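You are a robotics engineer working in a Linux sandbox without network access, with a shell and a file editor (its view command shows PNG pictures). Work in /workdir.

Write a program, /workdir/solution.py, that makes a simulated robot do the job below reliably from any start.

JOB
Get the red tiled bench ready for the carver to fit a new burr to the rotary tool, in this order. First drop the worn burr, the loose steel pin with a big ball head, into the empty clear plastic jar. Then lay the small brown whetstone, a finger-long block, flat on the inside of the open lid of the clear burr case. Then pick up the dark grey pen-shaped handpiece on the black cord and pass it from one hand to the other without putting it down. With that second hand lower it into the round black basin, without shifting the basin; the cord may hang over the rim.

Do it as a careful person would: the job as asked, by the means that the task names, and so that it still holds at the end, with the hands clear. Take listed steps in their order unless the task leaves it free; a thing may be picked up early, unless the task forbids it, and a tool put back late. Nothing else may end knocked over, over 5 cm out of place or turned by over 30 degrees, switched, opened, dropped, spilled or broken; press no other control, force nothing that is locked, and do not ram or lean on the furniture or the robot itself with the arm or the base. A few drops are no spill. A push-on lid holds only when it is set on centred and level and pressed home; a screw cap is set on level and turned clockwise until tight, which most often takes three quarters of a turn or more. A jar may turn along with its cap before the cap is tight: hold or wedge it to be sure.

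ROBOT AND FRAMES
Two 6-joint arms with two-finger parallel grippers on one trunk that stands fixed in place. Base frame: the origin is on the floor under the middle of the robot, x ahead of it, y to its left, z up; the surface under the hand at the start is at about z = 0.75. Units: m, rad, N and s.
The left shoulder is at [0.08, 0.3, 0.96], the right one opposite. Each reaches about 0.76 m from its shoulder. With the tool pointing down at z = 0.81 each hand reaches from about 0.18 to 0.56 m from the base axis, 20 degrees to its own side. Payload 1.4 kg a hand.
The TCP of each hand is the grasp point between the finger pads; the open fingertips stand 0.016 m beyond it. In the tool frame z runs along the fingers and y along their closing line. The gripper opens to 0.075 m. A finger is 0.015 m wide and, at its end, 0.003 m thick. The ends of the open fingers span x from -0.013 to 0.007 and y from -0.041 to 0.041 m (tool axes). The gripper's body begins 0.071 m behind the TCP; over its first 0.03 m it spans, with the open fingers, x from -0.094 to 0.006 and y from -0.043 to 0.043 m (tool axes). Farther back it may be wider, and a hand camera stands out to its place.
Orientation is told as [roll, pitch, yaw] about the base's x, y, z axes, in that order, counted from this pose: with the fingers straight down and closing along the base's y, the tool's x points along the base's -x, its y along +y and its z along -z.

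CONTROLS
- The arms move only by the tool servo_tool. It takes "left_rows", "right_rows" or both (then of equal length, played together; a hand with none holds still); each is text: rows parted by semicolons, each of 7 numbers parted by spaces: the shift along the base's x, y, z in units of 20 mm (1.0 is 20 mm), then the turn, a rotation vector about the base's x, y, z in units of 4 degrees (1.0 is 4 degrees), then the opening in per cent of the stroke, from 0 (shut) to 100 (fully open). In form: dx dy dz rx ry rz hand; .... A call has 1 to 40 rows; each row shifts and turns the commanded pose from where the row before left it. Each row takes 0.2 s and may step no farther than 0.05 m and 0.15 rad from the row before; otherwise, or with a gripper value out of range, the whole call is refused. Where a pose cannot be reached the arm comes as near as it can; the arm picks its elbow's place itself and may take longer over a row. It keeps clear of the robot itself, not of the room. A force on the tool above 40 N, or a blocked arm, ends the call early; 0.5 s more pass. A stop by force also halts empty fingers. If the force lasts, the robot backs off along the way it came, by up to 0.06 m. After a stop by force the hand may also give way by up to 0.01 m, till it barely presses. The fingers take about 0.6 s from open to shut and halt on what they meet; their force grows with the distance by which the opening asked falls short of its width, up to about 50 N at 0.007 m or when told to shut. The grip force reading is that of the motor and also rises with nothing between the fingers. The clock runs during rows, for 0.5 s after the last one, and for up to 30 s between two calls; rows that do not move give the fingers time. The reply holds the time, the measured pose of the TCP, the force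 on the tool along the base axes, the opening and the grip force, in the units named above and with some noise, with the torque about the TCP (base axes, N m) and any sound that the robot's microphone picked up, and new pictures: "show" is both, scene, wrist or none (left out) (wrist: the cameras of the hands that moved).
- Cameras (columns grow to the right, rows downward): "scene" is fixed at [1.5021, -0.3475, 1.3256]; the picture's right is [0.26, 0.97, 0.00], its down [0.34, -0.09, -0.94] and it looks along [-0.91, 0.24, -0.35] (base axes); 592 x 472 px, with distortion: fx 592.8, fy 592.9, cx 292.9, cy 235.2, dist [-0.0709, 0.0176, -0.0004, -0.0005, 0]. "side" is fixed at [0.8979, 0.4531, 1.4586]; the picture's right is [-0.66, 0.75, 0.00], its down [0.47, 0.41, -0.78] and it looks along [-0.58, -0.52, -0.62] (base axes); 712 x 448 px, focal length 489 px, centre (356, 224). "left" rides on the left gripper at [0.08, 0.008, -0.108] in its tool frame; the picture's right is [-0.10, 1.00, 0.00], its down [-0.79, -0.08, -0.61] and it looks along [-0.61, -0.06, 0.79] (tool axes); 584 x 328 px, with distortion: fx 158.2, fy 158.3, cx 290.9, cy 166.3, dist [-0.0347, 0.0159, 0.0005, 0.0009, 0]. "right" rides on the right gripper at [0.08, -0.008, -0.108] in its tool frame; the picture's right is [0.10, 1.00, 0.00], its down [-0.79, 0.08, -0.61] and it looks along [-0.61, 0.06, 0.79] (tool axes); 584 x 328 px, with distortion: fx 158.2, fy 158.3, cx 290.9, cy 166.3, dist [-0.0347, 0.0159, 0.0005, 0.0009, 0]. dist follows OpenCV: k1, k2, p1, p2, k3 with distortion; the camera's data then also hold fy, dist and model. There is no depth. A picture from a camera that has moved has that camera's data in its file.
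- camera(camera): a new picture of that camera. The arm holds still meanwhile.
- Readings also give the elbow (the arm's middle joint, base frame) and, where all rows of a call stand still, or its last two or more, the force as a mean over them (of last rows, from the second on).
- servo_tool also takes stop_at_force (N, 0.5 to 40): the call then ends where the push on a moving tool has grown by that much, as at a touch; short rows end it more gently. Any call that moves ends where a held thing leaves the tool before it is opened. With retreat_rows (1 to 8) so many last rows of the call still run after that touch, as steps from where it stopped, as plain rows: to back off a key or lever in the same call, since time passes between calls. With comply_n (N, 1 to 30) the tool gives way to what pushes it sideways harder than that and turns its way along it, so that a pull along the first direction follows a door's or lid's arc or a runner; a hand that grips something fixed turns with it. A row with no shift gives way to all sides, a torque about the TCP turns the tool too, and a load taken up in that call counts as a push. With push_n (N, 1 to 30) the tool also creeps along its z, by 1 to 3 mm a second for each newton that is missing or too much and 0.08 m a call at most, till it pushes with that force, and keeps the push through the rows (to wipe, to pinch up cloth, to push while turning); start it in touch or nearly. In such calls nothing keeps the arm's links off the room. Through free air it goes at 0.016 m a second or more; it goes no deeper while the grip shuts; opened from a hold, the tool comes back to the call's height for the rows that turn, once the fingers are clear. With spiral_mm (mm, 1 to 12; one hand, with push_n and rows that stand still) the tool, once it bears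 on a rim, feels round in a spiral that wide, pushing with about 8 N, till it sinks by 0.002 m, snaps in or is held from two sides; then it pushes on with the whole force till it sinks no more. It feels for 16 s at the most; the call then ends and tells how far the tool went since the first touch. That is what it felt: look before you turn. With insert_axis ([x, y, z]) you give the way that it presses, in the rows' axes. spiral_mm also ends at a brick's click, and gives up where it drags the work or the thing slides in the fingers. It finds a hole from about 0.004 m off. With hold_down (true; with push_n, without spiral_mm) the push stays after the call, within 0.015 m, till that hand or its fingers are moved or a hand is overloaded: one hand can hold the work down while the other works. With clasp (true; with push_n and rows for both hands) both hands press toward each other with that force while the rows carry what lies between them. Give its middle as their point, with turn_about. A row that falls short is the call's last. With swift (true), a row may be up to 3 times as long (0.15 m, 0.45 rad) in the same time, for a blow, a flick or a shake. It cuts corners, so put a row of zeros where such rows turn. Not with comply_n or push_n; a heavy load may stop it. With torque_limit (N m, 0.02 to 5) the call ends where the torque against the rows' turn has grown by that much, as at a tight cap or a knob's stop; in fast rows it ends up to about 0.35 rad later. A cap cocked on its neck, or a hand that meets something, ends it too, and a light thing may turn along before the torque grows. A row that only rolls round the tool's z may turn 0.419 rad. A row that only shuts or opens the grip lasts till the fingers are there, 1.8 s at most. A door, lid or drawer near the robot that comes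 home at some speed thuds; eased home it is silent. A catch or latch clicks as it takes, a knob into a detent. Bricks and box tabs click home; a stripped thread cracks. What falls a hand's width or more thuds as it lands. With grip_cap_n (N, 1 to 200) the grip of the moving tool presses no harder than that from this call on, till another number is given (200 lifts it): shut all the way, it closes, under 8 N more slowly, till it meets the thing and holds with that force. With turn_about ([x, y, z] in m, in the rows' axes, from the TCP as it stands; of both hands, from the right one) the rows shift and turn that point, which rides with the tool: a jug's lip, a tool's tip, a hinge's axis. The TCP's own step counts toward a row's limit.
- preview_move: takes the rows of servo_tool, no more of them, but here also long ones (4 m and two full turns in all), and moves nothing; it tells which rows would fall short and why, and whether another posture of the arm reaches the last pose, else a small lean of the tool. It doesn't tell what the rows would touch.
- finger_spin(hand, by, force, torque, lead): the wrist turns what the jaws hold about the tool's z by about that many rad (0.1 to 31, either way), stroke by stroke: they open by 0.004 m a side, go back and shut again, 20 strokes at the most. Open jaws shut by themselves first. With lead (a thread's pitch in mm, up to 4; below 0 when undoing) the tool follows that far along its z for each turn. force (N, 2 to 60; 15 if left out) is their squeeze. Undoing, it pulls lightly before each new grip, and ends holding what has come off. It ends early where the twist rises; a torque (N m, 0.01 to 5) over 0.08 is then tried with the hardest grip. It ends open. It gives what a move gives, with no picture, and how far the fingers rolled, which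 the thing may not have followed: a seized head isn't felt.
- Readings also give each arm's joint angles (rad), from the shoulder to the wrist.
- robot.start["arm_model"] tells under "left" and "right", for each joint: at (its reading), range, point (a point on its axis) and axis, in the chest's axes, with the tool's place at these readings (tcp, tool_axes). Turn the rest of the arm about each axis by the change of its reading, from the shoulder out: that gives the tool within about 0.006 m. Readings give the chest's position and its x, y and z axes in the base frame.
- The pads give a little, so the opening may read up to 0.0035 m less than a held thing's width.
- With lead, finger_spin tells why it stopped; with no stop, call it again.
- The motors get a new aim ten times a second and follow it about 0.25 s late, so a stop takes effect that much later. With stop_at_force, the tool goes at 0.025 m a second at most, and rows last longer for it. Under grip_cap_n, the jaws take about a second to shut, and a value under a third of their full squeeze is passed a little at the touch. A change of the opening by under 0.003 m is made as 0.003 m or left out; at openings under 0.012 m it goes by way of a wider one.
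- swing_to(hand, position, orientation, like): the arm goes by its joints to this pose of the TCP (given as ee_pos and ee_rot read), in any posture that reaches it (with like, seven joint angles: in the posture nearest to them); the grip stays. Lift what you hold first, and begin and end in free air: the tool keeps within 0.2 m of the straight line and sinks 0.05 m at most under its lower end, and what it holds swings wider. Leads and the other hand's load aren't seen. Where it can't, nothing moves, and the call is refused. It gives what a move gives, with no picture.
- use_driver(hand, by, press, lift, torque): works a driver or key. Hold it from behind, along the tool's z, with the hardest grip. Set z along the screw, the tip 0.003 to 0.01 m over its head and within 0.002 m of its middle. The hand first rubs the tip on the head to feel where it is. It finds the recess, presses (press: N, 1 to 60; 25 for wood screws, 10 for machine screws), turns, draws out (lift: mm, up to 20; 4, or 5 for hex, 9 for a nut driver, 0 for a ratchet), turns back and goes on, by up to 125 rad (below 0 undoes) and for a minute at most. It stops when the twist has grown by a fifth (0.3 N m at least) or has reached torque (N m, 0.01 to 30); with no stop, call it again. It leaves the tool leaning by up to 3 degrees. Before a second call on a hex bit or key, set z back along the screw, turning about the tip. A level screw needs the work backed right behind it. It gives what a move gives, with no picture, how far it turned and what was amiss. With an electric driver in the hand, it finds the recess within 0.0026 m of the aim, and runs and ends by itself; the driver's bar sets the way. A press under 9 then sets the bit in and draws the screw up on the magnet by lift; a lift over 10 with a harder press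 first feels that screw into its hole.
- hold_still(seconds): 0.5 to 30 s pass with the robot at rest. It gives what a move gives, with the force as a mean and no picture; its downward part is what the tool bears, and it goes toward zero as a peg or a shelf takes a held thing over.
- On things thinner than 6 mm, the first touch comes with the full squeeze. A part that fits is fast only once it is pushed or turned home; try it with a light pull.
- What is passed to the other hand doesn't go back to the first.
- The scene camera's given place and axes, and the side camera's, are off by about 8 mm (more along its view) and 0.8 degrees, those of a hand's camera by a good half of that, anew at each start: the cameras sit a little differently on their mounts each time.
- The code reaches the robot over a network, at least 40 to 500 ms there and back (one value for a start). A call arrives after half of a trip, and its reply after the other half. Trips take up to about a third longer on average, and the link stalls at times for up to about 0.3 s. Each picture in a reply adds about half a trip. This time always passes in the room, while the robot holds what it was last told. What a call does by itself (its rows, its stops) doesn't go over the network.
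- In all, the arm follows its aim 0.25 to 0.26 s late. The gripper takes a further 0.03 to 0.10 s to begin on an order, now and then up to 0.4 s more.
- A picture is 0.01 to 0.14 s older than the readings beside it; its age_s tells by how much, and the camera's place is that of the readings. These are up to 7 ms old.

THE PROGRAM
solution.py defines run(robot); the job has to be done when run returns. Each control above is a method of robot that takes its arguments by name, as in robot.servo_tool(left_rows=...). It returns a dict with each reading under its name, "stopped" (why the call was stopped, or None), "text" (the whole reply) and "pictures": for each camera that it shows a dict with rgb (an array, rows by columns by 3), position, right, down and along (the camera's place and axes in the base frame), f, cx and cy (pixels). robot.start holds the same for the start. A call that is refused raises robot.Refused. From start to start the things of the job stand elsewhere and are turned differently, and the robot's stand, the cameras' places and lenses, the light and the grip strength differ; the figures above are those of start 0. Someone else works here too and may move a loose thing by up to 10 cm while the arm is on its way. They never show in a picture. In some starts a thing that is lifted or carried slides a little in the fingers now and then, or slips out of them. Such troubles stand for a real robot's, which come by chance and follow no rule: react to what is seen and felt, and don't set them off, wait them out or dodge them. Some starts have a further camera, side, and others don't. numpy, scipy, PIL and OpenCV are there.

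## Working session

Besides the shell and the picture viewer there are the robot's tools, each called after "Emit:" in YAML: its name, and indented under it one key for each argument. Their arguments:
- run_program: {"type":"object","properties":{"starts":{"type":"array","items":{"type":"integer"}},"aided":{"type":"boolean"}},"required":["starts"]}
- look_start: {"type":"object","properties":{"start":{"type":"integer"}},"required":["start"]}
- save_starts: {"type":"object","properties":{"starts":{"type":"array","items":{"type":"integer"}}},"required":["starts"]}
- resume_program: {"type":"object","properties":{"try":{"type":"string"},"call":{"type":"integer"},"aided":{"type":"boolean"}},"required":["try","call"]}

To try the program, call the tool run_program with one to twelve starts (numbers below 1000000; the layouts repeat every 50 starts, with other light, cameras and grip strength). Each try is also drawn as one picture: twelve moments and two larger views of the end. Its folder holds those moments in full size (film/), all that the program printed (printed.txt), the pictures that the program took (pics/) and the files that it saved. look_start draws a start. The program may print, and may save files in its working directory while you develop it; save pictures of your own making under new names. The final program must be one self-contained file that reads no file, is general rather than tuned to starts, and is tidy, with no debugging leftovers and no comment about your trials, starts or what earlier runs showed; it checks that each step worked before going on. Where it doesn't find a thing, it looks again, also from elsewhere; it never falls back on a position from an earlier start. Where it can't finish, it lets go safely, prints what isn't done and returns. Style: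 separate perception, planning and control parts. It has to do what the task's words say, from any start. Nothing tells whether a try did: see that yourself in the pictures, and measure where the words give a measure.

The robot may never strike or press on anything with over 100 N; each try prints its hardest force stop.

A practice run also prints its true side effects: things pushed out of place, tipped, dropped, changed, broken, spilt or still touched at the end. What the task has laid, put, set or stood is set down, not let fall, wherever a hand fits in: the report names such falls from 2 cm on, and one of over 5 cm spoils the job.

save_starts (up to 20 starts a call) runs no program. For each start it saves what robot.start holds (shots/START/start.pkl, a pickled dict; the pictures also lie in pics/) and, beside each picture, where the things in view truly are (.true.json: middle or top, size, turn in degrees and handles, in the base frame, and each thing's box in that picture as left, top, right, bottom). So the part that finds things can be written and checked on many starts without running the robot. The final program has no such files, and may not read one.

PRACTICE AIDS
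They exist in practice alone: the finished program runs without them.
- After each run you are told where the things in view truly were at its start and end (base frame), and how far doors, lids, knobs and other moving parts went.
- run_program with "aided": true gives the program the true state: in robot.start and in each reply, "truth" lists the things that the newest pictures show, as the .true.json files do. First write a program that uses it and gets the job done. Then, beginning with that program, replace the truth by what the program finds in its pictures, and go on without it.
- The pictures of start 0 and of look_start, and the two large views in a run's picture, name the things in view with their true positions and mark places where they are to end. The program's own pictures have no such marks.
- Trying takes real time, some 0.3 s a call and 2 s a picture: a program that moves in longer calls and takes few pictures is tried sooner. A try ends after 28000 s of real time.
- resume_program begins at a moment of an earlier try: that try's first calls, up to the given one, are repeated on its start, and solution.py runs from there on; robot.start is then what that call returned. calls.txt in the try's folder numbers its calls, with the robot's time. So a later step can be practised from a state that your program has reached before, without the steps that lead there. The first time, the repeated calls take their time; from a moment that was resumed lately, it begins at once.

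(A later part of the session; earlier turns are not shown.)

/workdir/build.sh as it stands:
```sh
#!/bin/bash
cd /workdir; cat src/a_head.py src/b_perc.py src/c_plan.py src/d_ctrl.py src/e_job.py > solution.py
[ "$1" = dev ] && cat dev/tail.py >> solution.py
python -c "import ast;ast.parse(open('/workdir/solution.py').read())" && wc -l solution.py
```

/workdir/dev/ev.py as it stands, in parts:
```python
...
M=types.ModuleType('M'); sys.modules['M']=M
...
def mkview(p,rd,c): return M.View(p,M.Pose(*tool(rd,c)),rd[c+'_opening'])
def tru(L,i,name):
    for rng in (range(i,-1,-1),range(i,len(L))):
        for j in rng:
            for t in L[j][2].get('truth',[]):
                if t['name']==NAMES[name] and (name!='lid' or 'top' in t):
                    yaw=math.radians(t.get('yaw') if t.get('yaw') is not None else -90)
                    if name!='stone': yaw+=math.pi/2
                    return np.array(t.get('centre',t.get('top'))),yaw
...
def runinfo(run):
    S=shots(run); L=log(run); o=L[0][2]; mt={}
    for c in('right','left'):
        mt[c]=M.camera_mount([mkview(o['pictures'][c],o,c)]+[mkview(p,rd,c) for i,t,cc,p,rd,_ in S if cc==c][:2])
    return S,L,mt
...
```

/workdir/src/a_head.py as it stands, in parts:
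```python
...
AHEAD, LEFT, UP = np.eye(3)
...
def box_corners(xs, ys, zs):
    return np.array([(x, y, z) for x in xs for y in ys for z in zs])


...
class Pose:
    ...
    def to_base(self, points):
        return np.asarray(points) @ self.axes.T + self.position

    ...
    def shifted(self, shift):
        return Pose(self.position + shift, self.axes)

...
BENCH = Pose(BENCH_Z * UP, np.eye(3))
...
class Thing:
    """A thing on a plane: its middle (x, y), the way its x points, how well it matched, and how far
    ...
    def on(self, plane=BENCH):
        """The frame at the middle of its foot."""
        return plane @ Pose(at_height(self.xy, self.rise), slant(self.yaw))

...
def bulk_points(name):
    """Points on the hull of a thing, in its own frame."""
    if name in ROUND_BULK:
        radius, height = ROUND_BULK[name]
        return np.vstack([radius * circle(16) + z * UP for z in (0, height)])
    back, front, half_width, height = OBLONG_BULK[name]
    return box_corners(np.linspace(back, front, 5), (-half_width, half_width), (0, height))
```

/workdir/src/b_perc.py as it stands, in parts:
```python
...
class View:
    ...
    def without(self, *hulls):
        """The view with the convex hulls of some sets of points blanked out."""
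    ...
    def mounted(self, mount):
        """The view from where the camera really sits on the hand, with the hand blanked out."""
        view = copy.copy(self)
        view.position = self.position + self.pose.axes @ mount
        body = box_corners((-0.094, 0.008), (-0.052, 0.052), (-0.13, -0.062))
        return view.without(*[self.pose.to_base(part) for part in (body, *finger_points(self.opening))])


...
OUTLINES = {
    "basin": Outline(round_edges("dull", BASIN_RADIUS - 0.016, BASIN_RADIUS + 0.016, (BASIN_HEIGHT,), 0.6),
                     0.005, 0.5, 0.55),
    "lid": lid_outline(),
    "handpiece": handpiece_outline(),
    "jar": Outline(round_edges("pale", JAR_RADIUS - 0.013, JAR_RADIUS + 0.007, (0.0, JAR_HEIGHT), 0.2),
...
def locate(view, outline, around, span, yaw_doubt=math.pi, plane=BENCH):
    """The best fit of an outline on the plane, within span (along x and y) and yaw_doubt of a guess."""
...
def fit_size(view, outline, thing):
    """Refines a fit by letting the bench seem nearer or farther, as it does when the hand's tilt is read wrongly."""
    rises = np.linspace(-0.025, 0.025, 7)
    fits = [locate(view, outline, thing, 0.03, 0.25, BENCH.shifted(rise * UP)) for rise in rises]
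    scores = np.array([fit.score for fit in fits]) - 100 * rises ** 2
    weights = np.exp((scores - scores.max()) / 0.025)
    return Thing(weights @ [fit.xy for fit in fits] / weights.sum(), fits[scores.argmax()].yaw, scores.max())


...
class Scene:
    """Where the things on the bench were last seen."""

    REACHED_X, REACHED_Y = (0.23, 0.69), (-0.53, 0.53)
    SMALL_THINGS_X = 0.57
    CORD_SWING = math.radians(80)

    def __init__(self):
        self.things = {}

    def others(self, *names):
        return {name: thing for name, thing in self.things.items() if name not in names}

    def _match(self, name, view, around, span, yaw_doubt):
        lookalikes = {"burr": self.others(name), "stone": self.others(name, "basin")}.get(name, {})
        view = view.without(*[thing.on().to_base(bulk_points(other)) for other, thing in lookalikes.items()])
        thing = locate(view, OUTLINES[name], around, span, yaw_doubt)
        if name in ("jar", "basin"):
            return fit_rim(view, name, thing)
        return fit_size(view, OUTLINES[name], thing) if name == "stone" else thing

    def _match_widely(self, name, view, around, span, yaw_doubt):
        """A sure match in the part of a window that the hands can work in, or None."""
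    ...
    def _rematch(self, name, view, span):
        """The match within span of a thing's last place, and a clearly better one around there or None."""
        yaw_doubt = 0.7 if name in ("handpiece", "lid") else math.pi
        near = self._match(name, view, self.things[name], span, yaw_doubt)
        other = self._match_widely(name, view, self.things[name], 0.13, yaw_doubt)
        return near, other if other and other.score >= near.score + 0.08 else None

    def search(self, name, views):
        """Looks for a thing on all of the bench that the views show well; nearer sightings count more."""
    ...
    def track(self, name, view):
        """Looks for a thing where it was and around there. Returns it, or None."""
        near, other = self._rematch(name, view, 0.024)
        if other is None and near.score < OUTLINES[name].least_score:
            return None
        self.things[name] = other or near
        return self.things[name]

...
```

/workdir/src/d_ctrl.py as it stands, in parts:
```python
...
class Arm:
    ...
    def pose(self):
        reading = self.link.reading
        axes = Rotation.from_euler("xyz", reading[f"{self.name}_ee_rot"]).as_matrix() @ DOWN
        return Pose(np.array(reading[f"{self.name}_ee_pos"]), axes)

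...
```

View /tmp/a.png

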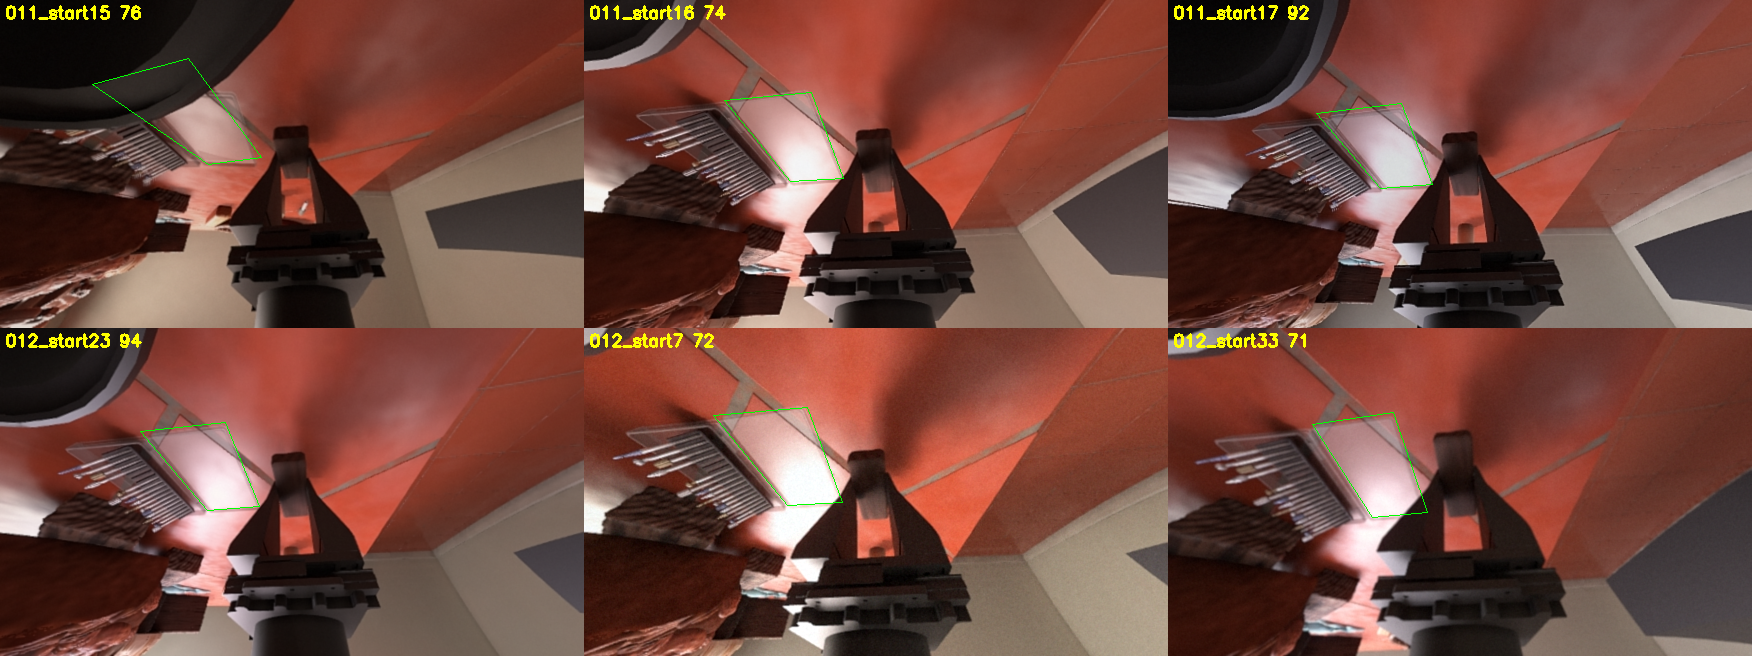

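```bash
cd /workdir; python - <<'E'
import sys; sys.path.insert(0,'dev'); from sub import *
sub('P','''        lookalikes = {"burr": self.others(name), "stone": self.others(name, "basin")}.get(name, {})
        view = view.without(*[thing.on().to_base(bulk_points(other)) for other, thing in lookalikes.items()])
''','''        view = view.without(*[thing.on().to_base(bulk_points(other)) for other, thing in self.things.items()
                              if other in self.LOOKALIKES.get(name, ())])
''')
sub('P','''        return fit_size(view, OUTLINES[name], thing) if name == "stone" else thing
''','''        return fit_size(view, OUTLINES[name], thing) if name in ("stone", "lid") else thing
''')
sub('P','''    CORD_SWING = math.radians(80)
''','''    CORD_SWING = math.radians(80)
    LOOKALIKES = {"burr": ("jar", "handpiece", "basin", "lid", "stone", "bottle"),
                  "stone": ("jar", "handpiece", "lid", "bottle"), "lid": ("basin",)}
''')
sub('P','''        yaw_doubt = 0.7 if name in ("handpiece", "lid") else math.pi
        near = self._match(name, view, self.things[name], span, yaw_doubt)
        other = self._match_widely(name, view, self.things[name], 0.13, yaw_doubt)
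''','''        near_doubt, wide_doubt = (0.2, 0.8) if name in ("handpiece", "lid") else (math.pi, math.pi)
        near = self._match(name, view, self.things[name], span, near_doubt)
        other = self._match_widely(name, view, self.things[name], 0.13, wide_doubt)
''')
sub('P','locate(view, outline, thing, 0.03, 0.25, BENCH.shifted(rise * UP))','locate(view, outline, thing, 0.03, outline.yaw_step, BENCH.shifted(rise * UP))')
E
cat > dev/t_lid2.py <<'E'
from ev import *
import glob,os
from multiprocessing import Pool
def job(run):
    out=[]
    S,L,mt=runinfo(run); n=0
    for i,t,cc,p,rd,_ in S:
        kind='near' if t.endswith('stone_onto_lid/home_in/look_past_load') else 'vant' if t.endswith('stone_onto_lid/find/spot') or t.endswith('stone_onto_lid/confirm') else 'surv' if 'survey' in t and cc=='left' else None
        if not kind: continue
        n+=kind=='near'
        if n>3 and kind=='near': continue
        v=mkview(p,rd,cc).mounted(mt[cc]); c,yaw=tru(L,i,'lid')
        if kind=='near': v=v.without(v.pose.to_base(M.box_corners((-0.04,0.04),(-0.014,0.014),(-0.005,0.02))))
        sc=M.Scene(); sc.things={'basin':M.Thing(tru(L,i,'basin')[0][:2]+(-.003,.005)),'lid':M.Thing(c[:2]+(.005,-.006),0.04)}
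        t0=time.time()
        if kind=='surv': del sc.things['lid']; sc.search('lid',[v]); th=sc.things.get('lid')
        else: th=sc.track('lid',v)
        out.append((kind,run,i,None if th is None else (round(th.score,2),*((th.xy-c[:2])*1000).round(),round(math.degrees(th.yaw))),time.time()-t0))
    return out
if __name__=='__main__':
    runs=[os.path.basename(d) for d in sorted(glob.glob('/workdir/runs/*')) if os.path.basename(d)[:3] in sys.argv[1:]]
    with Pool(2) as P: R=sum(P.map(job,runs),[])
    for kind in('surv','vant','near'):
        r=[x for x in R if x[0]==kind]; A=np.array([x[3] for x in r if x[3]])
        print(kind,len(r),'none',len(r)-len(A),'min',A.min(0),'med',np.median(A,0),'max',A.max(0),'t',round(np.mean([x[4] for x in r]),2))
        for x in r:
            if kind!='surv' and (x[3] is None or max(map(abs,x[3][1:]))>13): print('  ',x[1:4])
E
python dev/t_lid2.py 011 012
```

```text
surv 40 none 6 min [  0.66 -19.   -13.    -7.  ] med [ 0.895 -7.5    1.    -2.   ] max [0.98 9.   7.   2.  ] t 0.15
vant 36 none 0 min [  0.82 -13.    -7.    -6.  ] med [ 0.96 -7.5   2.   -1.  ] max [0.97 8.   7.   3.  ] t 0.12
near 25 none 0 min [  0.55  -9.   -13.    -7.  ] med [ 0.77 -3.   -1.   -1.  ] max [ 0.99  4.   10.    5.  ] t 0.12
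```

```bash
cd /workdir; ./build.sh dev; python - <<'E'
import glob,re,collections
D=collections.defaultdict(list)
for d in sorted(glob.glob('/workdir/runs/01[0-2]*')):
    for l in open(d+'/notes.txt'):
        w=l.split()
        if len(w)>2 and w[1]=='search':
            m=re.search(r's=([\d.]+)',l); D[w[2]].append(m.group(1)[1:] if m else '--')
for k,v in D.items(): print(k,*v)
E
```

```text
1447 solution.py
basin .87 .87 .76 .88 .89 .74 .70 .85 .71 .84 .71 .85 .71 .85 .72 .85 .71 .85 .90 .89 .84 .72 .90 .76 .89 .90 .81 .85 .71 .90 .74 .85 .87 .87 .85 .96 .76 .82
lid .94 .95 .95 .94 .94 .95 .95 .95 .95 .95 .95 .95 .94 .94 .94 .94 .95 .95 .95 .92 .79 .94 .95 .86 .96 .96 .81 .82 .94 .96 .93 .91 .94 .94 .84 .86 .95 .79
handpiece .88 .89 .94 .89 .90 .91 .93 .93 .93 .93 .92 .92 .92 .92 .92 .92 .92 .93 .91 .89 .86 .93 .91 .90 .92 .92 .86 .86 .93 .91 .90 .91 .89 .90 .87 .88 .91 .86
jar .86 .87 .88 .86 .86 .89 .78 .83 .74 .82 .81 .82 .77 .83 .75 .83 .75 .83 .87 .86 .70 .82 .87 .91 .86 .86 .70 .70 .82 .87 .79 .86 .86 .86 -- .62 .84 .69
bottle .95 .97 .90 .76 .93 .89 .95 .95 .95 .96 .96 .96 .95 .95 .96 .96 .96 .96 .91 .86 .94 .95 .92 .94 .88 .96 .94 .95 .95 .91 .93 .89 .93 .96 .94 .93 .89 .94
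stone .99 .99 .88 .98 .99 .99 -- -- -- -- -- -- -- -- -- -- -- -- .86 .74 .80 .77 .85 .83 .96 .97 .98 .82 .77 .87 .98 .89 .99 .99 .97 .97 .89 .88
burr -- .98 .96 -- .98 .92 .97 .98 .97 .98 .97 .98 .97 .98 .97 .98 .97 .98 .94 .99 .98 .97 .93 .88 -- .97 .98 .98 .97 .95 .98 .90 -- .98 .99 .99 .97 .98
```

Emit:
run_program:
  starts: [24,25,26,27,28,29,30,31,32,34]
  aided: true

```text
start 24: the program ran to its end; ended at 250 s after 155 calls; force stops 0; side effects: none; picture: runs/013_start24/film.png
truly, at the start (base frame, m): round burr middle [0.456, -0.17, 0.753], turned -90.0 degrees; plastic jar top [0.55, -0.35, 0.753], turned -90.0 degrees; small whetstone middle [0.45, 0.191, 0.757], turned -156.0 degrees; burr case lid top [0.563, 0.23, 0.754], turned -90.0 degrees; rotary handpiece middle [0.59, -0.21, 0.763], turned -90.0 degrees; black rubber basin top [0.57, 0.02, 0.754], turned -90.0 degrees; glue bottle middle [0.5, 0.45, 0.799], turned -90.0 degrees; burr case lid middle [0.563, 0.23, 0.753], turned to 180.0 degrees (shut 0.0, open 180.0); marking scriber middle [0.43, 0.533, 0.759], turned -90.0 degrees; plastic jar middle [0.55, -0.35, 0.797], turned -90.0 degrees; needle burr middle [0.641, 0.268, 0.771], turned -90.0 degrees; ball burr middle [0.641, 0.273, 0.771], turned -90.0 degrees; flame burr middle [0.64, 0.256, 0.77], turned -90.0 degrees; burr rack middle [0.63, 0.23, 0.762], turned to 38.7 degrees (shut 0.0, open 75.0); cone burr middle [0.643, 0.262, 0.772], turned -90.0 degrees; drum burr middle [0.64, 0.25, 0.77], turned -90.0 degrees
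truly, at the end (base frame, m): round burr middle [0.545, -0.337, 0.757], turned 105.0 degrees; plastic jar top [0.548, -0.35, 0.753], turned -90.0 degrees; small whetstone middle [0.559, 0.23, 0.761], turned -89.0 degrees; burr case lid top [0.562, 0.23, 0.754], turned -90.0 degrees; rotary handpiece middle [0.583, 0.013, 0.787], turned 18.0 degrees; black rubber basin top [0.57, 0.02, 0.754], turned -90.0 degrees; plastic jar middle [0.548, -0.35, 0.797], turned -90.0 degrees; glue bottle middle [0.5, 0.45, 0.799], turned -90.0 degrees; burr case lid middle [0.562, 0.23, 0.753], turned to 180.0 degrees (shut 0.0, open 180.0); marking scriber middle [0.43, 0.533, 0.759], turned -90.0 degrees; needle burr middle [0.641, 0.267, 0.771], turned -91.0 degrees; burr rack middle [0.629, 0.23, 0.762], turned to 38.4 degrees (shut 0.0, open 75.0); ball burr middle [0.641, 0.273, 0.771], turned -90.0 degrees; flame burr middle [0.64, 0.256, 0.77], turned -90.0 degrees; drum burr middle [0.643, 0.279, 0.772], turned -90.0 degrees; drum burr middle [0.639, 0.25, 0.77], turned -90.0 degrees
truly, parts that move: burr case lid turns from 0 (shut) to 180 (open) degrees: 180 at the start, 180 to 180 on the way, 180 at the end; burr rack turns from 0 (shut) to 75 (open) degrees: 38.7 at the start, 38.4 to 38.7 on the way, 38.4 at the end; collet ring turns from 0 (shut) to 60 (open) degrees: 0 at the start, 0 to 0 on the way, 0 at the end; power switch turns from -14 (shut) to 14 (open) degrees: -14 at the start, -14 to -14 on the way, -14 at the end; direction switch slides from 0 (shut) to 16 (open) mm: 0 at the start, 0 to 0 on the way, 0 at the end; burr case lid turns from 0 (shut) to 180 (open) degrees: 180 at the start, 180 to 180 on the way, 180 at the end
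Done.

start 25: the program ran to its end; ended at 215 s after 149 calls; force stops 0; side effects: none; picture: runs/013_start25/film.png
truly, at the start (base frame, m): round burr middle [0.356, -0.12, 0.753], turned -90.0 degrees; plastic jar top [0.45, -0.3, 0.753], turned -90.0 degrees; small whetstone middle [0.354, 0.35, 0.757], turned -130.0 degrees; burr case lid top [0.463, 0.28, 0.754], turned -90.0 degrees; rotary handpiece middle [0.49, -0.16, 0.763], turned -90.0 degrees; black rubber basin top [0.47, 0.07, 0.754], turned -90.0 degrees; plastic jar middle [0.45, -0.3, 0.797], turned -90.0 degrees; collet ring middle [0.491, -0.16, 0.763], turned to 0.0 degrees (shut 0.0, open 60.0); handpiece rest middle [0.61, -0.4, 0.765], turned -90.0 degrees; handpiece cord middle [0.646, -0.237, 0.757]; black rubber basin middle [0.47, 0.07, 0.786], turned -90.0 degrees; burr case lid middle [0.463, 0.28, 0.753], turned to 180.0 degrees (shut 0.0, open 180.0); pale stick offcut middle [0.736, -0.158, 0.756], turned -68.0 degrees; power switch middle [0.787, -0.366, 0.842], turned to -14.0 degrees (shut -14.0, open 14.0); direction switch middle [0.786, -0.418, 0.845], slid to 0.0 (shut 0.0, open 0.016); needle burr middle [0.543, 0.231, 0.772], turned -90.0 degrees
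truly, at the end (base frame, m): round burr middle [0.445, -0.305, 0.757], turned -86.0 degrees; plastic jar top [0.45, -0.3, 0.753], turned -90.0 degrees; small whetstone middle [0.46, 0.277, 0.761], turned -91.0 degrees; burr case lid top [0.465, 0.28, 0.754], turned -90.0 degrees; rotary handpiece middle [0.475, 0.071, 0.785], turned -18.0 degrees; black rubber basin top [0.47, 0.07, 0.754], turned -90.0 degrees; plastic jar middle [0.45, -0.3, 0.797], turned -90.0 degrees; burr case lid middle [0.464, 0.28, 0.753], turned to 180.0 degrees (shut 0.0, open 180.0); glue bottle middle [0.4, 0.5, 0.799], turned -90.0 degrees; burr rack middle [0.531, 0.28, 0.762], turned to 38.6 degrees (shut 0.0, open 75.0); needle burr middle [0.543, 0.318, 0.771], turned -90.0 degrees; flame burr middle [0.542, 0.306, 0.77], turned -90.0 degrees; ball burr middle [0.541, 0.295, 0.769], turned -90.0 degrees; needle burr middle [0.545, 0.289, 0.772], turned -90.0 degrees; drum burr middle [0.541, 0.301, 0.77], turned -90.0 degrees; cone burr middle [0.542, 0.283, 0.77], turned -90.0 degrees
truly, parts that move: collet ring turns from 0 (shut) to 60 (open) degrees: 0 at the start, 0 to 0 on the way, 0 at the end; burr case lid turns from 0 (shut) to 180 (open) degrees: 180 at the start, 180 to 180 on the way, 180 at the end; power switch turns from -14 (shut) to 14 (open) degrees: -14 at the start, -14 to -14 on the way, -14 at the end; direction switch slides from 0 (shut) to 16 (open) mm: 0 at the start, 0 to 0 on the way, 0 at the end; burr rack turns from 0 (shut) to 75 (open) degrees: 38.7 at the start, 38.6 to 38.7 on the way, 38.6 at the end; burr case lid turns from 0 (shut) to 180 (open) degrees: 180 at the start, 180 to 180 on the way, 180 at the end; burr case lid turns from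 0 (shut) to 180 (open) degrees: 180 at the start, 180 to 180 on the way, 180 at the end
Done.

start 26: the program ran to its end; ended at 276 s after 178 calls; force stops 0; side effects: none; picture: runs/013_start26/film.png
truly, at the start (base frame, m): round burr middle [0.406, -0.12, 0.753], turned -90.0 degrees; plastic jar top [0.5, -0.3, 0.753], turned -90.0 degrees; small whetstone middle [0.402, 0.392, 0.757], turned -170.0 degrees; burr case lid top [0.513, 0.28, 0.754], turned -90.0 degrees; rotary handpiece middle [0.54, -0.16, 0.763], turned -90.0 degrees; black rubber basin top [0.52, 0.07, 0.754], turned -90.0 degrees; plastic jar middle [0.5, -0.3, 0.797], turned -90.0 degrees; burr case lid middle [0.513, 0.28, 0.753], turned to 180.0 degrees (shut 0.0, open 180.0); burr rack middle [0.58, 0.28, 0.762], turned to 38.7 degrees (shut 0.0, open 75.0); flame burr middle [0.59, 0.306, 0.77], turned -90.0 degrees; needle burr middle [0.593, 0.289, 0.772], turned -90.0 degrees; ball burr middle [0.589, 0.294, 0.769], turned -90.0 degrees; drum burr middle [0.59, 0.3, 0.77], turned -90.0 degrees; flame burr middle [0.59, 0.277, 0.77], turned -90.0 degrees; cone burr middle [0.593, 0.312, 0.772], turned -90.0 degrees; ball burr middle [0.589, 0.265, 0.769], turned -90.0 degrees
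truly, at the end (base frame, m): round burr middle [0.499, -0.293, 0.757], turned 86.0 degrees; plastic jar top [0.5, -0.3, 0.753], turned -90.0 degrees; small whetstone middle [0.511, 0.286, 0.761], turned -88.0 degrees; burr case lid top [0.516, 0.28, 0.754], turned -90.0 degrees; rotary handpiece middle [0.524, 0.063, 0.786], turned 25.0 degrees; black rubber basin top [0.517, 0.071, 0.754], turned -93.0 degrees; plastic jar middle [0.5, -0.3, 0.797], turned -90.0 degrees; burr case lid middle [0.516, 0.28, 0.753], turned to 180.0 degrees (shut 0.0, open 180.0); glue bottle middle [0.45, 0.5, 0.799], turned -90.0 degrees; burr rack middle [0.583, 0.28, 0.762], turned to 38.6 degrees (shut 0.0, open 75.0); needle burr middle [0.594, 0.318, 0.771], turned -90.0 degrees; needle burr middle [0.596, 0.289, 0.772], turned -90.0 degrees; flame burr middle [0.593, 0.306, 0.77], turned -90.0 degrees; ball burr middle [0.592, 0.294, 0.769], turned -90.0 degrees; flame burr middle [0.593, 0.277, 0.77], turned -90.0 degrees; drum burr middle [0.593, 0.3, 0.77], turned -90.0 degrees
truly, parts that move: burr case lid turns from 0 (shut) to 180 (open) degrees: 180 at the start, 180 to 180 on the way, 180 at the end; burr rack turns from 0 (shut) to 75 (open) degrees: 38.7 at the start, 38.6 to 38.7 on the way, 38.6 at the end; collet ring turns from 0 (shut) to 60 (open) degrees: 0 at the start, 0 to 0 on the way, 0 at the end; burr case lid turns from 0 (shut) to 180 (open) degrees: 180 at the start, 180 to 180 on the way, 180 at the end; burr case lid turns from 0 (shut) to 180 (open) degrees: 180 at the start, 180 to 180 on the way, 180 at the end; power switch turns from -14 (shut) to 14 (open) degrees: -14 at the start, -14 to -14 on the way, -14 at the end; direction switch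 slides from 0 (shut) to 16 (open) mm: 0 at the start, 0 to 0 on the way, 0 at the end
Done.

start 27: the program ran to its end; ended at 343 s after 212 calls; force stops 0; side effects: none; picture: runs/013_start27/film.png
truly, at the start (base frame, m): round burr middle [0.406, -0.07, 0.753], turned -90.0 degrees; plastic jar top [0.5, -0.25, 0.753], turned -90.0 degrees; small whetstone middle [0.399, 0.324, 0.757], turned 37.0 degrees; burr case lid top [0.513, 0.33, 0.754], turned -90.0 degrees; rotary handpiece middle [0.54, -0.11, 0.763], turned -90.0 degrees; black rubber basin top [0.52, 0.12, 0.754], turned -90.0 degrees; plastic jar middle [0.5, -0.25, 0.797], turned -90.0 degrees; collet ring middle [0.541, -0.11, 0.763], turned to 0.0 degrees (shut 0.0, open 60.0); handpiece rest middle [0.66, -0.35, 0.765], turned -90.0 degrees; handpiece cord middle [0.696, -0.187, 0.757]; black rubber basin middle [0.52, 0.12, 0.786], turned -90.0 degrees; large whetstone middle [0.68, -0.58, 0.764], turned -10.0 degrees; burr case lid middle [0.513, 0.33, 0.753], turned to 180.0 degrees (shut 0.0, open 180.0); power switch middle [0.837, -0.316, 0.842], turned to -14.0 degrees (shut -14.0, open 14.0); direction switch middle [0.836, -0.368, 0.845], slid to 0.0 (shut 0.0, open 0.016)
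truly, at the end (base frame, m): round burr middle [0.505, -0.249, 0.757], turned -100.0 degrees; plastic jar top [0.499, -0.25, 0.753], turned -90.0 degrees; small whetstone middle [0.508, 0.343, 0.761], turned -92.0 degrees; burr case lid top [0.512, 0.33, 0.754], turned -90.0 degrees; rotary handpiece middle [0.528, 0.118, 0.785], turned 38.0 degrees; black rubber basin top [0.52, 0.12, 0.754], turned -90.0 degrees; plastic jar middle [0.499, -0.25, 0.797], turned -90.0 degrees; burr case lid middle [0.512, 0.33, 0.753], turned to 180.0 degrees (shut 0.0, open 180.0); black rubber basin middle [0.52, 0.12, 0.786], turned -90.0 degrees; burr rack middle [0.579, 0.331, 0.762], turned to 38.4 degrees (shut 0.0, open 75.0); collet ring middle [0.528, 0.118, 0.785], turned to 0.0 degrees (shut 0.0, open 60.0); drum burr middle [0.588, 0.293, 0.769], turned -90.0 degrees; needle burr middle [0.592, 0.281, 0.772], turned -90.0 degrees; ball burr middle [0.588, 0.316, 0.769], turned -90.0 degrees; flame burr middle [0.589, 0.328, 0.77], turned -90.0 degrees; flame burr middle [0.592, 0.299, 0.772], turned -90.0 degrees
truly, parts that move: collet ring turns from 0 (shut) to 60 (open) degrees: 0 at the start, 0 to 0 on the way, 0 at the end; burr case lid turns from 0 (shut) to 180 (open) degrees: 180 at the start, 180 to 180 on the way, 180 at the end; power switch turns from -14 (shut) to 14 (open) degrees: -14 at the start, -14 to -14 on the way, -14 at the end; direction switch slides from 0 (shut) to 16 (open) mm: 0 at the start, 0 to 0 on the way, 0 at the end; burr rack turns from 0 (shut) to 75 (open) degrees: 38.7 at the start, 38.4 to 38.7 on the way, 38.4 at the end; burr case lid turns from 0 (shut) to 180 (open) degrees: 180 at the start, 180 to 180 on the way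, 180 at the end; burr case lid turns from 0 (shut) to 180 (open) degrees: 180 at the start, 180 to 180 on the way, 180 at the end
Setback in laying the whetstone on the lid: the lid has moved.
Done.

start 28: the program ran to its end; ended at 257 s after 172 calls; force stops 0; side effects: none; picture: runs/013_start28/film.png
truly, at the start (base frame, m): round burr middle [0.406, -0.12, 0.753], turned -90.0 degrees; plastic jar top [0.5, -0.3, 0.753], turned -90.0 degrees; small whetstone middle [0.401, 0.342, 0.757], turned -48.0 degrees; burr case lid top [0.513, 0.28, 0.754], turned -90.0 degrees; rotary handpiece middle [0.54, -0.16, 0.763], turned -90.0 degrees; black rubber basin top [0.52, 0.07, 0.754], turned -90.0 degrees; plastic jar middle [0.5, -0.3, 0.797], turned -90.0 degrees; burr case lid middle [0.513, 0.28, 0.753], turned to 180.0 degrees (shut 0.0, open 180.0); burr rack middle [0.58, 0.28, 0.762], turned to 38.7 degrees (shut 0.0, open 75.0); needle burr middle [0.593, 0.289, 0.772], turned -90.0 degrees; drum burr middle [0.59, 0.3, 0.77], turned -90.0 degrees; cone burr middle [0.59, 0.283, 0.77], turned -90.0 degrees; cone burr middle [0.593, 0.312, 0.772], turned -90.0 degrees; ball burr middle [0.591, 0.324, 0.771], turned -90.0 degrees; ball burr middle [0.589, 0.265, 0.769], turned -90.0 degrees; drum burr middle [0.593, 0.271, 0.772], turned -90.0 degrees
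truly, at the end (base frame, m): round burr middle [0.494, -0.302, 0.757], turned -86.0 degrees; plastic jar top [0.5, -0.3, 0.753], turned -90.0 degrees; small whetstone middle [0.505, 0.281, 0.761], turned -92.0 degrees; burr case lid top [0.514, 0.28, 0.754], turned -90.0 degrees; rotary handpiece middle [0.537, 0.068, 0.787], turned -7.0 degrees; black rubber basin top [0.52, 0.07, 0.754], turned -90.0 degrees; plastic jar middle [0.5, -0.3, 0.797], turned -90.0 degrees; burr case lid middle [0.514, 0.28, 0.753], turned to 180.0 degrees (shut 0.0, open 180.0); glue bottle middle [0.45, 0.5, 0.799], turned -90.0 degrees; burr rack middle [0.581, 0.28, 0.762], turned to 38.6 degrees (shut 0.0, open 75.0); needle burr middle [0.592, 0.318, 0.771], turned -90.0 degrees; needle burr middle [0.594, 0.289, 0.772], turned -90.0 degrees; ball burr middle [0.59, 0.294, 0.769], turned -90.0 degrees; flame burr middle [0.591, 0.306, 0.77], turned -90.0 degrees; flame burr middle [0.591, 0.277, 0.77], turned -90.0 degrees; drum burr middle [0.591, 0.3, 0.77], turned -90.0 degrees
truly, parts that move: burr case lid turns from 0 (shut) to 180 (open) degrees: 180 at the start, 180 to 180 on the way, 180 at the end; burr rack turns from 0 (shut) to 75 (open) degrees: 38.7 at the start, 38.6 to 38.7 on the way, 38.6 at the end; collet ring turns from 0 (shut) to 60 (open) degrees: 0 at the start, 0 to 0 on the way, 0 at the end; burr case lid turns from 0 (shut) to 180 (open) degrees: 180 at the start, 180 to 180 on the way, 180 at the end; burr case lid turns from 0 (shut) to 180 (open) degrees: 180 at the start, 180 to 180 on the way, 180 at the end; power switch turns from -14 (shut) to 14 (open) degrees: -14 at the start, -14 to -14 on the way, -14 at the end
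Done.

start 29: the program ran to its end; ended at 241 s after 153 calls; force stops 0; side effects: none; picture: runs/013_start29/film.png
truly, at the start (base frame, m): round burr middle [0.356, -0.17, 0.753], turned -90.0 degrees; plastic jar top [0.45, -0.35, 0.753], turned -90.0 degrees; small whetstone middle [0.327, 0.268, 0.757], turned 108.0 degrees; burr case lid top [0.463, 0.23, 0.754], turned -90.0 degrees; rotary handpiece middle [0.49, -0.21, 0.763], turned -90.0 degrees; black rubber basin top [0.47, 0.02, 0.754], turned -90.0 degrees; glue bottle middle [0.4, 0.45, 0.799], turned -90.0 degrees; burr case lid middle [0.463, 0.23, 0.753], turned to 180.0 degrees (shut 0.0, open 180.0); drum burr middle [0.543, 0.279, 0.772], turned -90.0 degrees; burr rack middle [0.53, 0.23, 0.762], turned to 38.7 degrees (shut 0.0, open 75.0); drum burr middle [0.543, 0.221, 0.772], turned -90.0 degrees; burr case middle [0.54, 0.23, 0.756], turned -90.0 degrees; marking scriber middle [0.33, 0.533, 0.759], turned -90.0 degrees; collet ring middle [0.491, -0.21, 0.763], turned to 0.0 degrees (shut 0.0, open 60.0); black rubber basin middle [0.47, 0.02, 0.786], turned -90.0 degrees; plastic jar middle [0.45, -0.35, 0.797], turned -90.0 degrees
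truly, at the end (base frame, m): round burr middle [0.448, -0.345, 0.757], turned -106.0 degrees; plastic jar top [0.449, -0.35, 0.753], turned -90.0 degrees; small whetstone middle [0.457, 0.234, 0.761], turned 89.0 degrees; burr case lid top [0.463, 0.23, 0.754], turned -90.0 degrees; rotary handpiece middle [0.476, 0.023, 0.785], turned -5.0 degrees; black rubber basin top [0.47, 0.02, 0.754], turned -90.0 degrees; plastic jar middle [0.449, -0.35, 0.797], turned -90.0 degrees; glue bottle middle [0.4, 0.45, 0.799], turned -90.0 degrees; burr case lid middle [0.463, 0.23, 0.753], turned to 180.0 degrees (shut 0.0, open 180.0); needle burr middle [0.541, 0.268, 0.771], turned -90.0 degrees; ball burr middle [0.541, 0.273, 0.771], turned -90.0 degrees; drum burr middle [0.543, 0.279, 0.772], turned -90.0 degrees; flame burr middle [0.54, 0.256, 0.77], turned -90.0 degrees; cone burr middle [0.543, 0.262, 0.772], turned -90.0 degrees; drum burr middle [0.54, 0.25, 0.77], turned -90.0 degrees; ball burr middle [0.539, 0.244, 0.769], turned -90.0 degrees
truly, parts that move: burr case lid turns from 0 (shut) to 180 (open) degrees: 180 at the start, 180 to 180 on the way, 180 at the end; burr rack turns from 0 (shut) to 75 (open) degrees: 38.7 at the start, 38.6 to 38.7 on the way, 38.6 at the end; collet ring turns from 0 (shut) to 60 (open) degrees: 0 at the start, 0 to 0 on the way, 0 at the end; power switch turns from -14 (shut) to 14 (open) degrees: -14 at the start, -14 to -14 on the way, -14 at the end; direction switch slides from 0 (shut) to 16 (open) mm: 0 at the start, 0 to 0 on the way, 0 at the end; speed dial turns from 0 (shut) to 270 (open) degrees: 0 at the start, 0 to 0 on the way, 0 at the end
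Done.

start 30: the program ran to its end; ended at 231 s after 151 calls; force stops 0; side effects: none; picture: runs/013_start30/film.png
truly, at the start (base frame, m): round burr middle [0.406, -0.12, 0.753], turned -90.0 degrees; plastic jar top [0.5, -0.3, 0.753], turned -90.0 degrees; small whetstone middle [0.338, 0.179, 0.757], turned 139.0 degrees; burr case lid top [0.513, 0.28, 0.754], turned -90.0 degrees; rotary handpiece middle [0.54, -0.16, 0.763], turned -90.0 degrees; black rubber basin top [0.52, 0.07, 0.754], turned -90.0 degrees; plastic jar middle [0.5, -0.3, 0.797], turned -90.0 degrees; collet ring middle [0.541, -0.16, 0.763], turned to 0.0 degrees (shut 0.0, open 60.0); handpiece rest middle [0.66, -0.4, 0.765], turned -90.0 degrees; handpiece cord middle [0.696, -0.237, 0.757]; black rubber basin middle [0.52, 0.07, 0.786], turned -90.0 degrees; burr case lid middle [0.513, 0.28, 0.753], turned to 180.0 degrees (shut 0.0, open 180.0); pale stick offcut middle [0.786, -0.158, 0.756], turned -68.0 degrees; power switch middle [0.837, -0.366, 0.842], turned to -14.0 degrees (shut -14.0, open 14.0); large whetstone middle [0.68, -0.63, 0.764], turned -10.0 degrees
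truly, at the end (base frame, m): plastic jar top [0.5, -0.3, 0.753], turned -90.0 degrees; small whetstone middle [0.512, 0.284, 0.761], turned 87.0 degrees; burr case lid top [0.515, 0.28, 0.754], turned -90.0 degrees; rotary handpiece middle [0.532, 0.072, 0.784], turned 45.0 degrees; black rubber basin top [0.524, 0.092, 0.754], turned -106.0 degrees; plastic jar middle [0.5, -0.3, 0.797], turned -90.0 degrees; burr case lid middle [0.515, 0.28, 0.753], turned to 180.0 degrees (shut 0.0, open 180.0); glue bottle middle [0.45, 0.5, 0.799], turned -90.0 degrees; burr rack middle [0.582, 0.28, 0.762], turned to 38.5 degrees (shut 0.0, open 75.0); needle burr middle [0.593, 0.318, 0.771], turned -89.0 degrees; needle burr middle [0.595, 0.289, 0.772], turned -90.0 degrees; ball burr middle [0.591, 0.294, 0.769], turned -90.0 degrees; flame burr middle [0.592, 0.306, 0.77], turned -89.0 degrees; flame burr middle [0.592, 0.277, 0.77], turned -90.0 degrees; cone burr middle [0.592, 0.283, 0.77], turned -90.0 degrees; drum burr middle [0.592, 0.3, 0.77], turned -90.0 degrees
truly, parts that move: collet ring turns from 0 (shut) to 60 (open) degrees: 0 at the start, 0 to 0 on the way, 0 at the end; burr case lid turns from 0 (shut) to 180 (open) degrees: 180 at the start, 180 to 180 on the way, 180 at the end; power switch turns from -14 (shut) to 14 (open) degrees: -14 at the start, -14 to -14 on the way, -14 at the end; burr rack turns from 0 (shut) to 75 (open) degrees: 38.7 at the start, 38.5 to 38.7 on the way, 38.5 at the end; burr case lid turns from 0 (shut) to 180 (open) degrees: 180 at the start, 180 to 180 on the way, 180 at the end; burr case lid turns from 0 (shut) to 180 (open) degrees: 180 at the start, 180 to 180 on the way, 180 at the end
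Done.

start 31: the program ran to its end; ended at 255 s after 158 calls; force stops 0; side effects: none; picture: runs/013_start31/film.png
truly, at the start (base frame, m): round burr middle [0.406, -0.12, 0.753], turned -90.0 degrees; plastic jar top [0.5, -0.3, 0.753], turned -90.0 degrees; small whetstone middle [0.309, 0.316, 0.757], turned -88.0 degrees; burr case lid top [0.513, 0.28, 0.754], turned -90.0 degrees; rotary handpiece middle [0.54, -0.16, 0.763], turned -90.0 degrees; black rubber basin top [0.52, 0.07, 0.754], turned -90.0 degrees; plastic jar middle [0.5, -0.3, 0.797], turned -90.0 degrees; collet ring middle [0.541, -0.16, 0.763], turned to 0.0 degrees (shut 0.0, open 60.0); handpiece rest middle [0.66, -0.4, 0.765], turned -90.0 degrees; handpiece cord middle [0.696, -0.237, 0.757]; black rubber basin middle [0.52, 0.07, 0.786], turned -90.0 degrees; burr case lid middle [0.513, 0.28, 0.753], turned to 180.0 degrees (shut 0.0, open 180.0); pale stick offcut middle [0.786, -0.158, 0.756], turned -68.0 degrees; power switch middle [0.837, -0.366, 0.842], turned to -14.0 degrees (shut -14.0, open 14.0)
truly, at the end (base frame, m): round burr middle [0.495, -0.298, 0.757], turned -111.0 degrees; plastic jar top [0.499, -0.3, 0.753], turned -90.0 degrees; small whetstone middle [0.509, 0.292, 0.761], turned -92.0 degrees; burr case lid top [0.515, 0.28, 0.754], turned -90.0 degrees; rotary handpiece middle [0.533, 0.066, 0.784], turned -56.0 degrees; black rubber basin top [0.521, 0.071, 0.754], turned -91.0 degrees; plastic jar middle [0.499, -0.3, 0.797], turned -90.0 degrees; burr case lid middle [0.515, 0.28, 0.753], turned to 180.0 degrees (shut 0.0, open 180.0); glue bottle middle [0.45, 0.5, 0.799], turned -90.0 degrees; burr rack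 middle [0.582, 0.28, 0.762], turned to 38.6 degrees (shut 0.0, open 75.0); needle burr middle [0.594, 0.317, 0.771], turned -90.0 degrees; needle burr middle [0.596, 0.288, 0.772], turned -90.0 degrees; flame burr middle [0.593, 0.306, 0.77], turned -90.0 degrees; ball burr middle [0.591, 0.294, 0.769], turned -90.0 degrees; flame burr middle [0.592, 0.277, 0.77], turned -90.0 degrees; cone burr middle [0.592, 0.282, 0.77], turned -90.0 degrees
truly, parts that move: collet ring turns from 0 (shut) to 60 (open) degrees: 0 at the start, 0 to 0 on the way, 0 at the end; burr case lid turns from 0 (shut) to 180 (open) degrees: 180 at the start, 180 to 180 on the way, 180 at the end; power switch turns from -14 (shut) to 14 (open) degrees: -14 at the start, -14 to -14 on the way, -14 at the end; burr rack turns from 0 (shut) to 75 (open) degrees: 38.7 at the start, 38.6 to 38.7 on the way, 38.6 at the end; burr case lid turns from 0 (shut) to 180 (open) degrees: 180 at the start, 180 to 180 on the way, 180 at the end; burr case lid turns from 0 (shut) to 180 (open) degrees: 180 at the start, 180 to 180 on the way, 180 at the end
Done.

start 32: the program ran to its end; ended at 494 s after 287 calls; force stops 0; side effects: none; picture: runs/013_start32/film.png
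truly, at the start (base frame, m): round burr middle [0.456, -0.12, 0.753], turned -90.0 degrees; plastic jar top [0.55, -0.3, 0.753], turned -90.0 degrees; small whetstone middle [0.411, 0.153, 0.757], turned -59.0 degrees; burr case lid top [0.563, 0.28, 0.754], turned -90.0 degrees; rotary handpiece middle [0.59, -0.16, 0.763], turned -90.0 degrees; black rubber basin top [0.57, 0.07, 0.754], turned -90.0 degrees; plastic jar middle [0.55, -0.3, 0.797], turned -90.0 degrees; burr case lid middle [0.563, 0.28, 0.753], turned to 180.0 degrees (shut 0.0, open 180.0); glue bottle middle [0.5, 0.5, 0.799], turned -90.0 degrees; burr rack middle [0.63, 0.28, 0.762], turned to 38.7 degrees (shut 0.0, open 75.0); collet ring middle [0.591, -0.16, 0.763], turned to 0.0 degrees (shut 0.0, open 60.0); drum burr middle [0.643, 0.271, 0.772], turned -90.0 degrees; drum burr middle [0.639, 0.242, 0.769], turned -90.0 degrees; burr case middle [0.64, 0.28, 0.756], turned -90.0 degrees; ball burr middle [0.642, 0.237, 0.771], turned -90.0 degrees; black rubber basin middle [0.57, 0.07, 0.786], turned -90.0 degrees
truly, at the end (base frame, m): round burr middle [0.547, -0.302, 0.757], turned -87.0 degrees; plastic jar top [0.55, -0.3, 0.753], turned -90.0 degrees; small whetstone middle [0.556, 0.296, 0.761], turned -89.0 degrees; burr case lid top [0.562, 0.28, 0.754], turned -90.0 degrees; rotary handpiece middle [0.58, 0.072, 0.784], turned 43.0 degrees; black rubber basin top [0.571, 0.083, 0.754], turned -99.0 degrees; plastic jar middle [0.55, -0.3, 0.797], turned -90.0 degrees; burr case lid middle [0.562, 0.28, 0.753], turned to 180.0 degrees (shut 0.0, open 180.0); glue bottle middle [0.5, 0.5, 0.799], turned -90.0 degrees; burr rack middle [0.629, 0.28, 0.762], turned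 to 38.6 degrees (shut 0.0, open 75.0); needle burr middle [0.64, 0.318, 0.771], turned -90.0 degrees; needle burr middle [0.642, 0.289, 0.772], turned -90.0 degrees; flame burr middle [0.639, 0.306, 0.77], turned -90.0 degrees; flame burr middle [0.639, 0.277, 0.77], turned -90.0 degrees; ball burr middle [0.638, 0.295, 0.769], turned -90.0 degrees; cone burr middle [0.639, 0.283, 0.77], turned -90.0 degrees
truly, parts that move: burr case lid turns from 0 (shut) to 180 (open) degrees: 180 at the start, 180 to 180 on the way, 180 at the end; burr rack turns from 0 (shut) to 75 (open) degrees: 38.7 at the start, 38.6 to 38.7 on the way, 38.6 at the end; collet ring turns from 0 (shut) to 60 (open) degrees: 0 at the start, 0 to 0 on the way, 0 at the end; power switch turns from -14 (shut) to 14 (open) degrees: -14 at the start, -14 to -14 on the way, -14 at the end; burr case lid turns from 0 (shut) to 180 (open) degrees: 180 at the start, 180 to 180 on the way, 180 at the end; burr case lid turns from 0 (shut) to 180 (open) degrees: 180 at the start, 180 to 180 on the way, 180 at the end
Setback in finding the things: not found: jar.
Setback in finding the things: not found: jar.
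Setback in finding the things: not found: jar.
Done.

start 34: the program ran to its end; ended at 278 s after 148 calls; force stops 0; side effects: none; picture: runs/013_start34/film.png
truly, at the start (base frame, m): round burr middle [0.406, -0.07, 0.753], turned -90.0 degrees; plastic jar top [0.5, -0.25, 0.753], turned -90.0 degrees; small whetstone middle [0.349, 0.359, 0.757], turned -67.0 degrees; burr case lid top [0.513, 0.33, 0.754], turned -90.0 degrees; rotary handpiece middle [0.54, -0.11, 0.763], turned -90.0 degrees; black rubber basin top [0.52, 0.12, 0.754], turned -90.0 degrees; plastic jar middle [0.5, -0.25, 0.797], turned -90.0 degrees; collet ring middle [0.541, -0.11, 0.763], turned to 0.0 degrees (shut 0.0, open 60.0); handpiece rest middle [0.66, -0.35, 0.765], turned -90.0 degrees; handpiece cord middle [0.696, -0.187, 0.757]; black rubber basin middle [0.52, 0.12, 0.786], turned -90.0 degrees; large whetstone middle [0.68, -0.58, 0.764], turned -10.0 degrees; burr case lid middle [0.513, 0.33, 0.753], turned to 180.0 degrees (shut 0.0, open 180.0)
truly, at the end (base frame, m): round burr middle [0.497, -0.262, 0.757], turned 76.0 degrees; plastic jar top [0.5, -0.25, 0.753], turned -90.0 degrees; small whetstone middle [0.506, 0.335, 0.761], turned -88.0 degrees; burr case lid top [0.512, 0.33, 0.754], turned -90.0 degrees; rotary handpiece middle [0.525, 0.121, 0.785], turned -14.0 degrees; black rubber basin top [0.52, 0.12, 0.754], turned -90.0 degrees; plastic jar middle [0.5, -0.25, 0.797], turned -90.0 degrees; burr case lid middle [0.511, 0.33, 0.753], turned to 180.0 degrees (shut 0.0, open 180.0); collet ring middle [0.526, 0.121, 0.785], turned to 0.0 degrees (shut 0.0, open 60.0); black rubber basin middle [0.52, 0.12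, 0.786], turned -90.0 degrees; burr rack middle [0.578, 0.33, 0.762], turned to 38.6 degrees (shut 0.0, open 75.0); drum burr middle [0.588, 0.292, 0.769], turned -90.0 degrees; needle burr middle [0.592, 0.281, 0.772], turned -90.0 degrees; ball burr middle [0.588, 0.316, 0.769], turned -90.0 degrees; flame burr middle [0.592, 0.298, 0.772], turned -90.0 degrees; flame burr middle [0.589, 0.327, 0.77], turned -90.0 degrees
truly, parts that move: collet ring turns from 0 (shut) to 60 (open) degrees: 0 at the start, 0 to 0 on the way, 0 at the end; burr case lid turns from 0 (shut) to 180 (open) degrees: 180 at the start, 180 to 180 on the way, 180 at the end; burr rack turns from 0 (shut) to 75 (open) degrees: 38.7 at the start, 38.6 to 38.7 on the way, 38.6 at the end; burr case lid turns from 0 (shut) to 180 (open) degrees: 180 at the start, 180 to 180 on the way, 180 at the end; burr case lid turns from 0 (shut) to 180 (open) degrees: 180 at the start, 180 to 180 on the way, 180 at the end; power switch turns from -14 (shut) to 14 (open) degrees: -14 at the start, -14 to -14 on the way, -14 at the end; direction switch slides from 0 (shut) to 16 (open) mm: 0 at the start, 0 to 0 on the way, 0 at the end
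Done.
```

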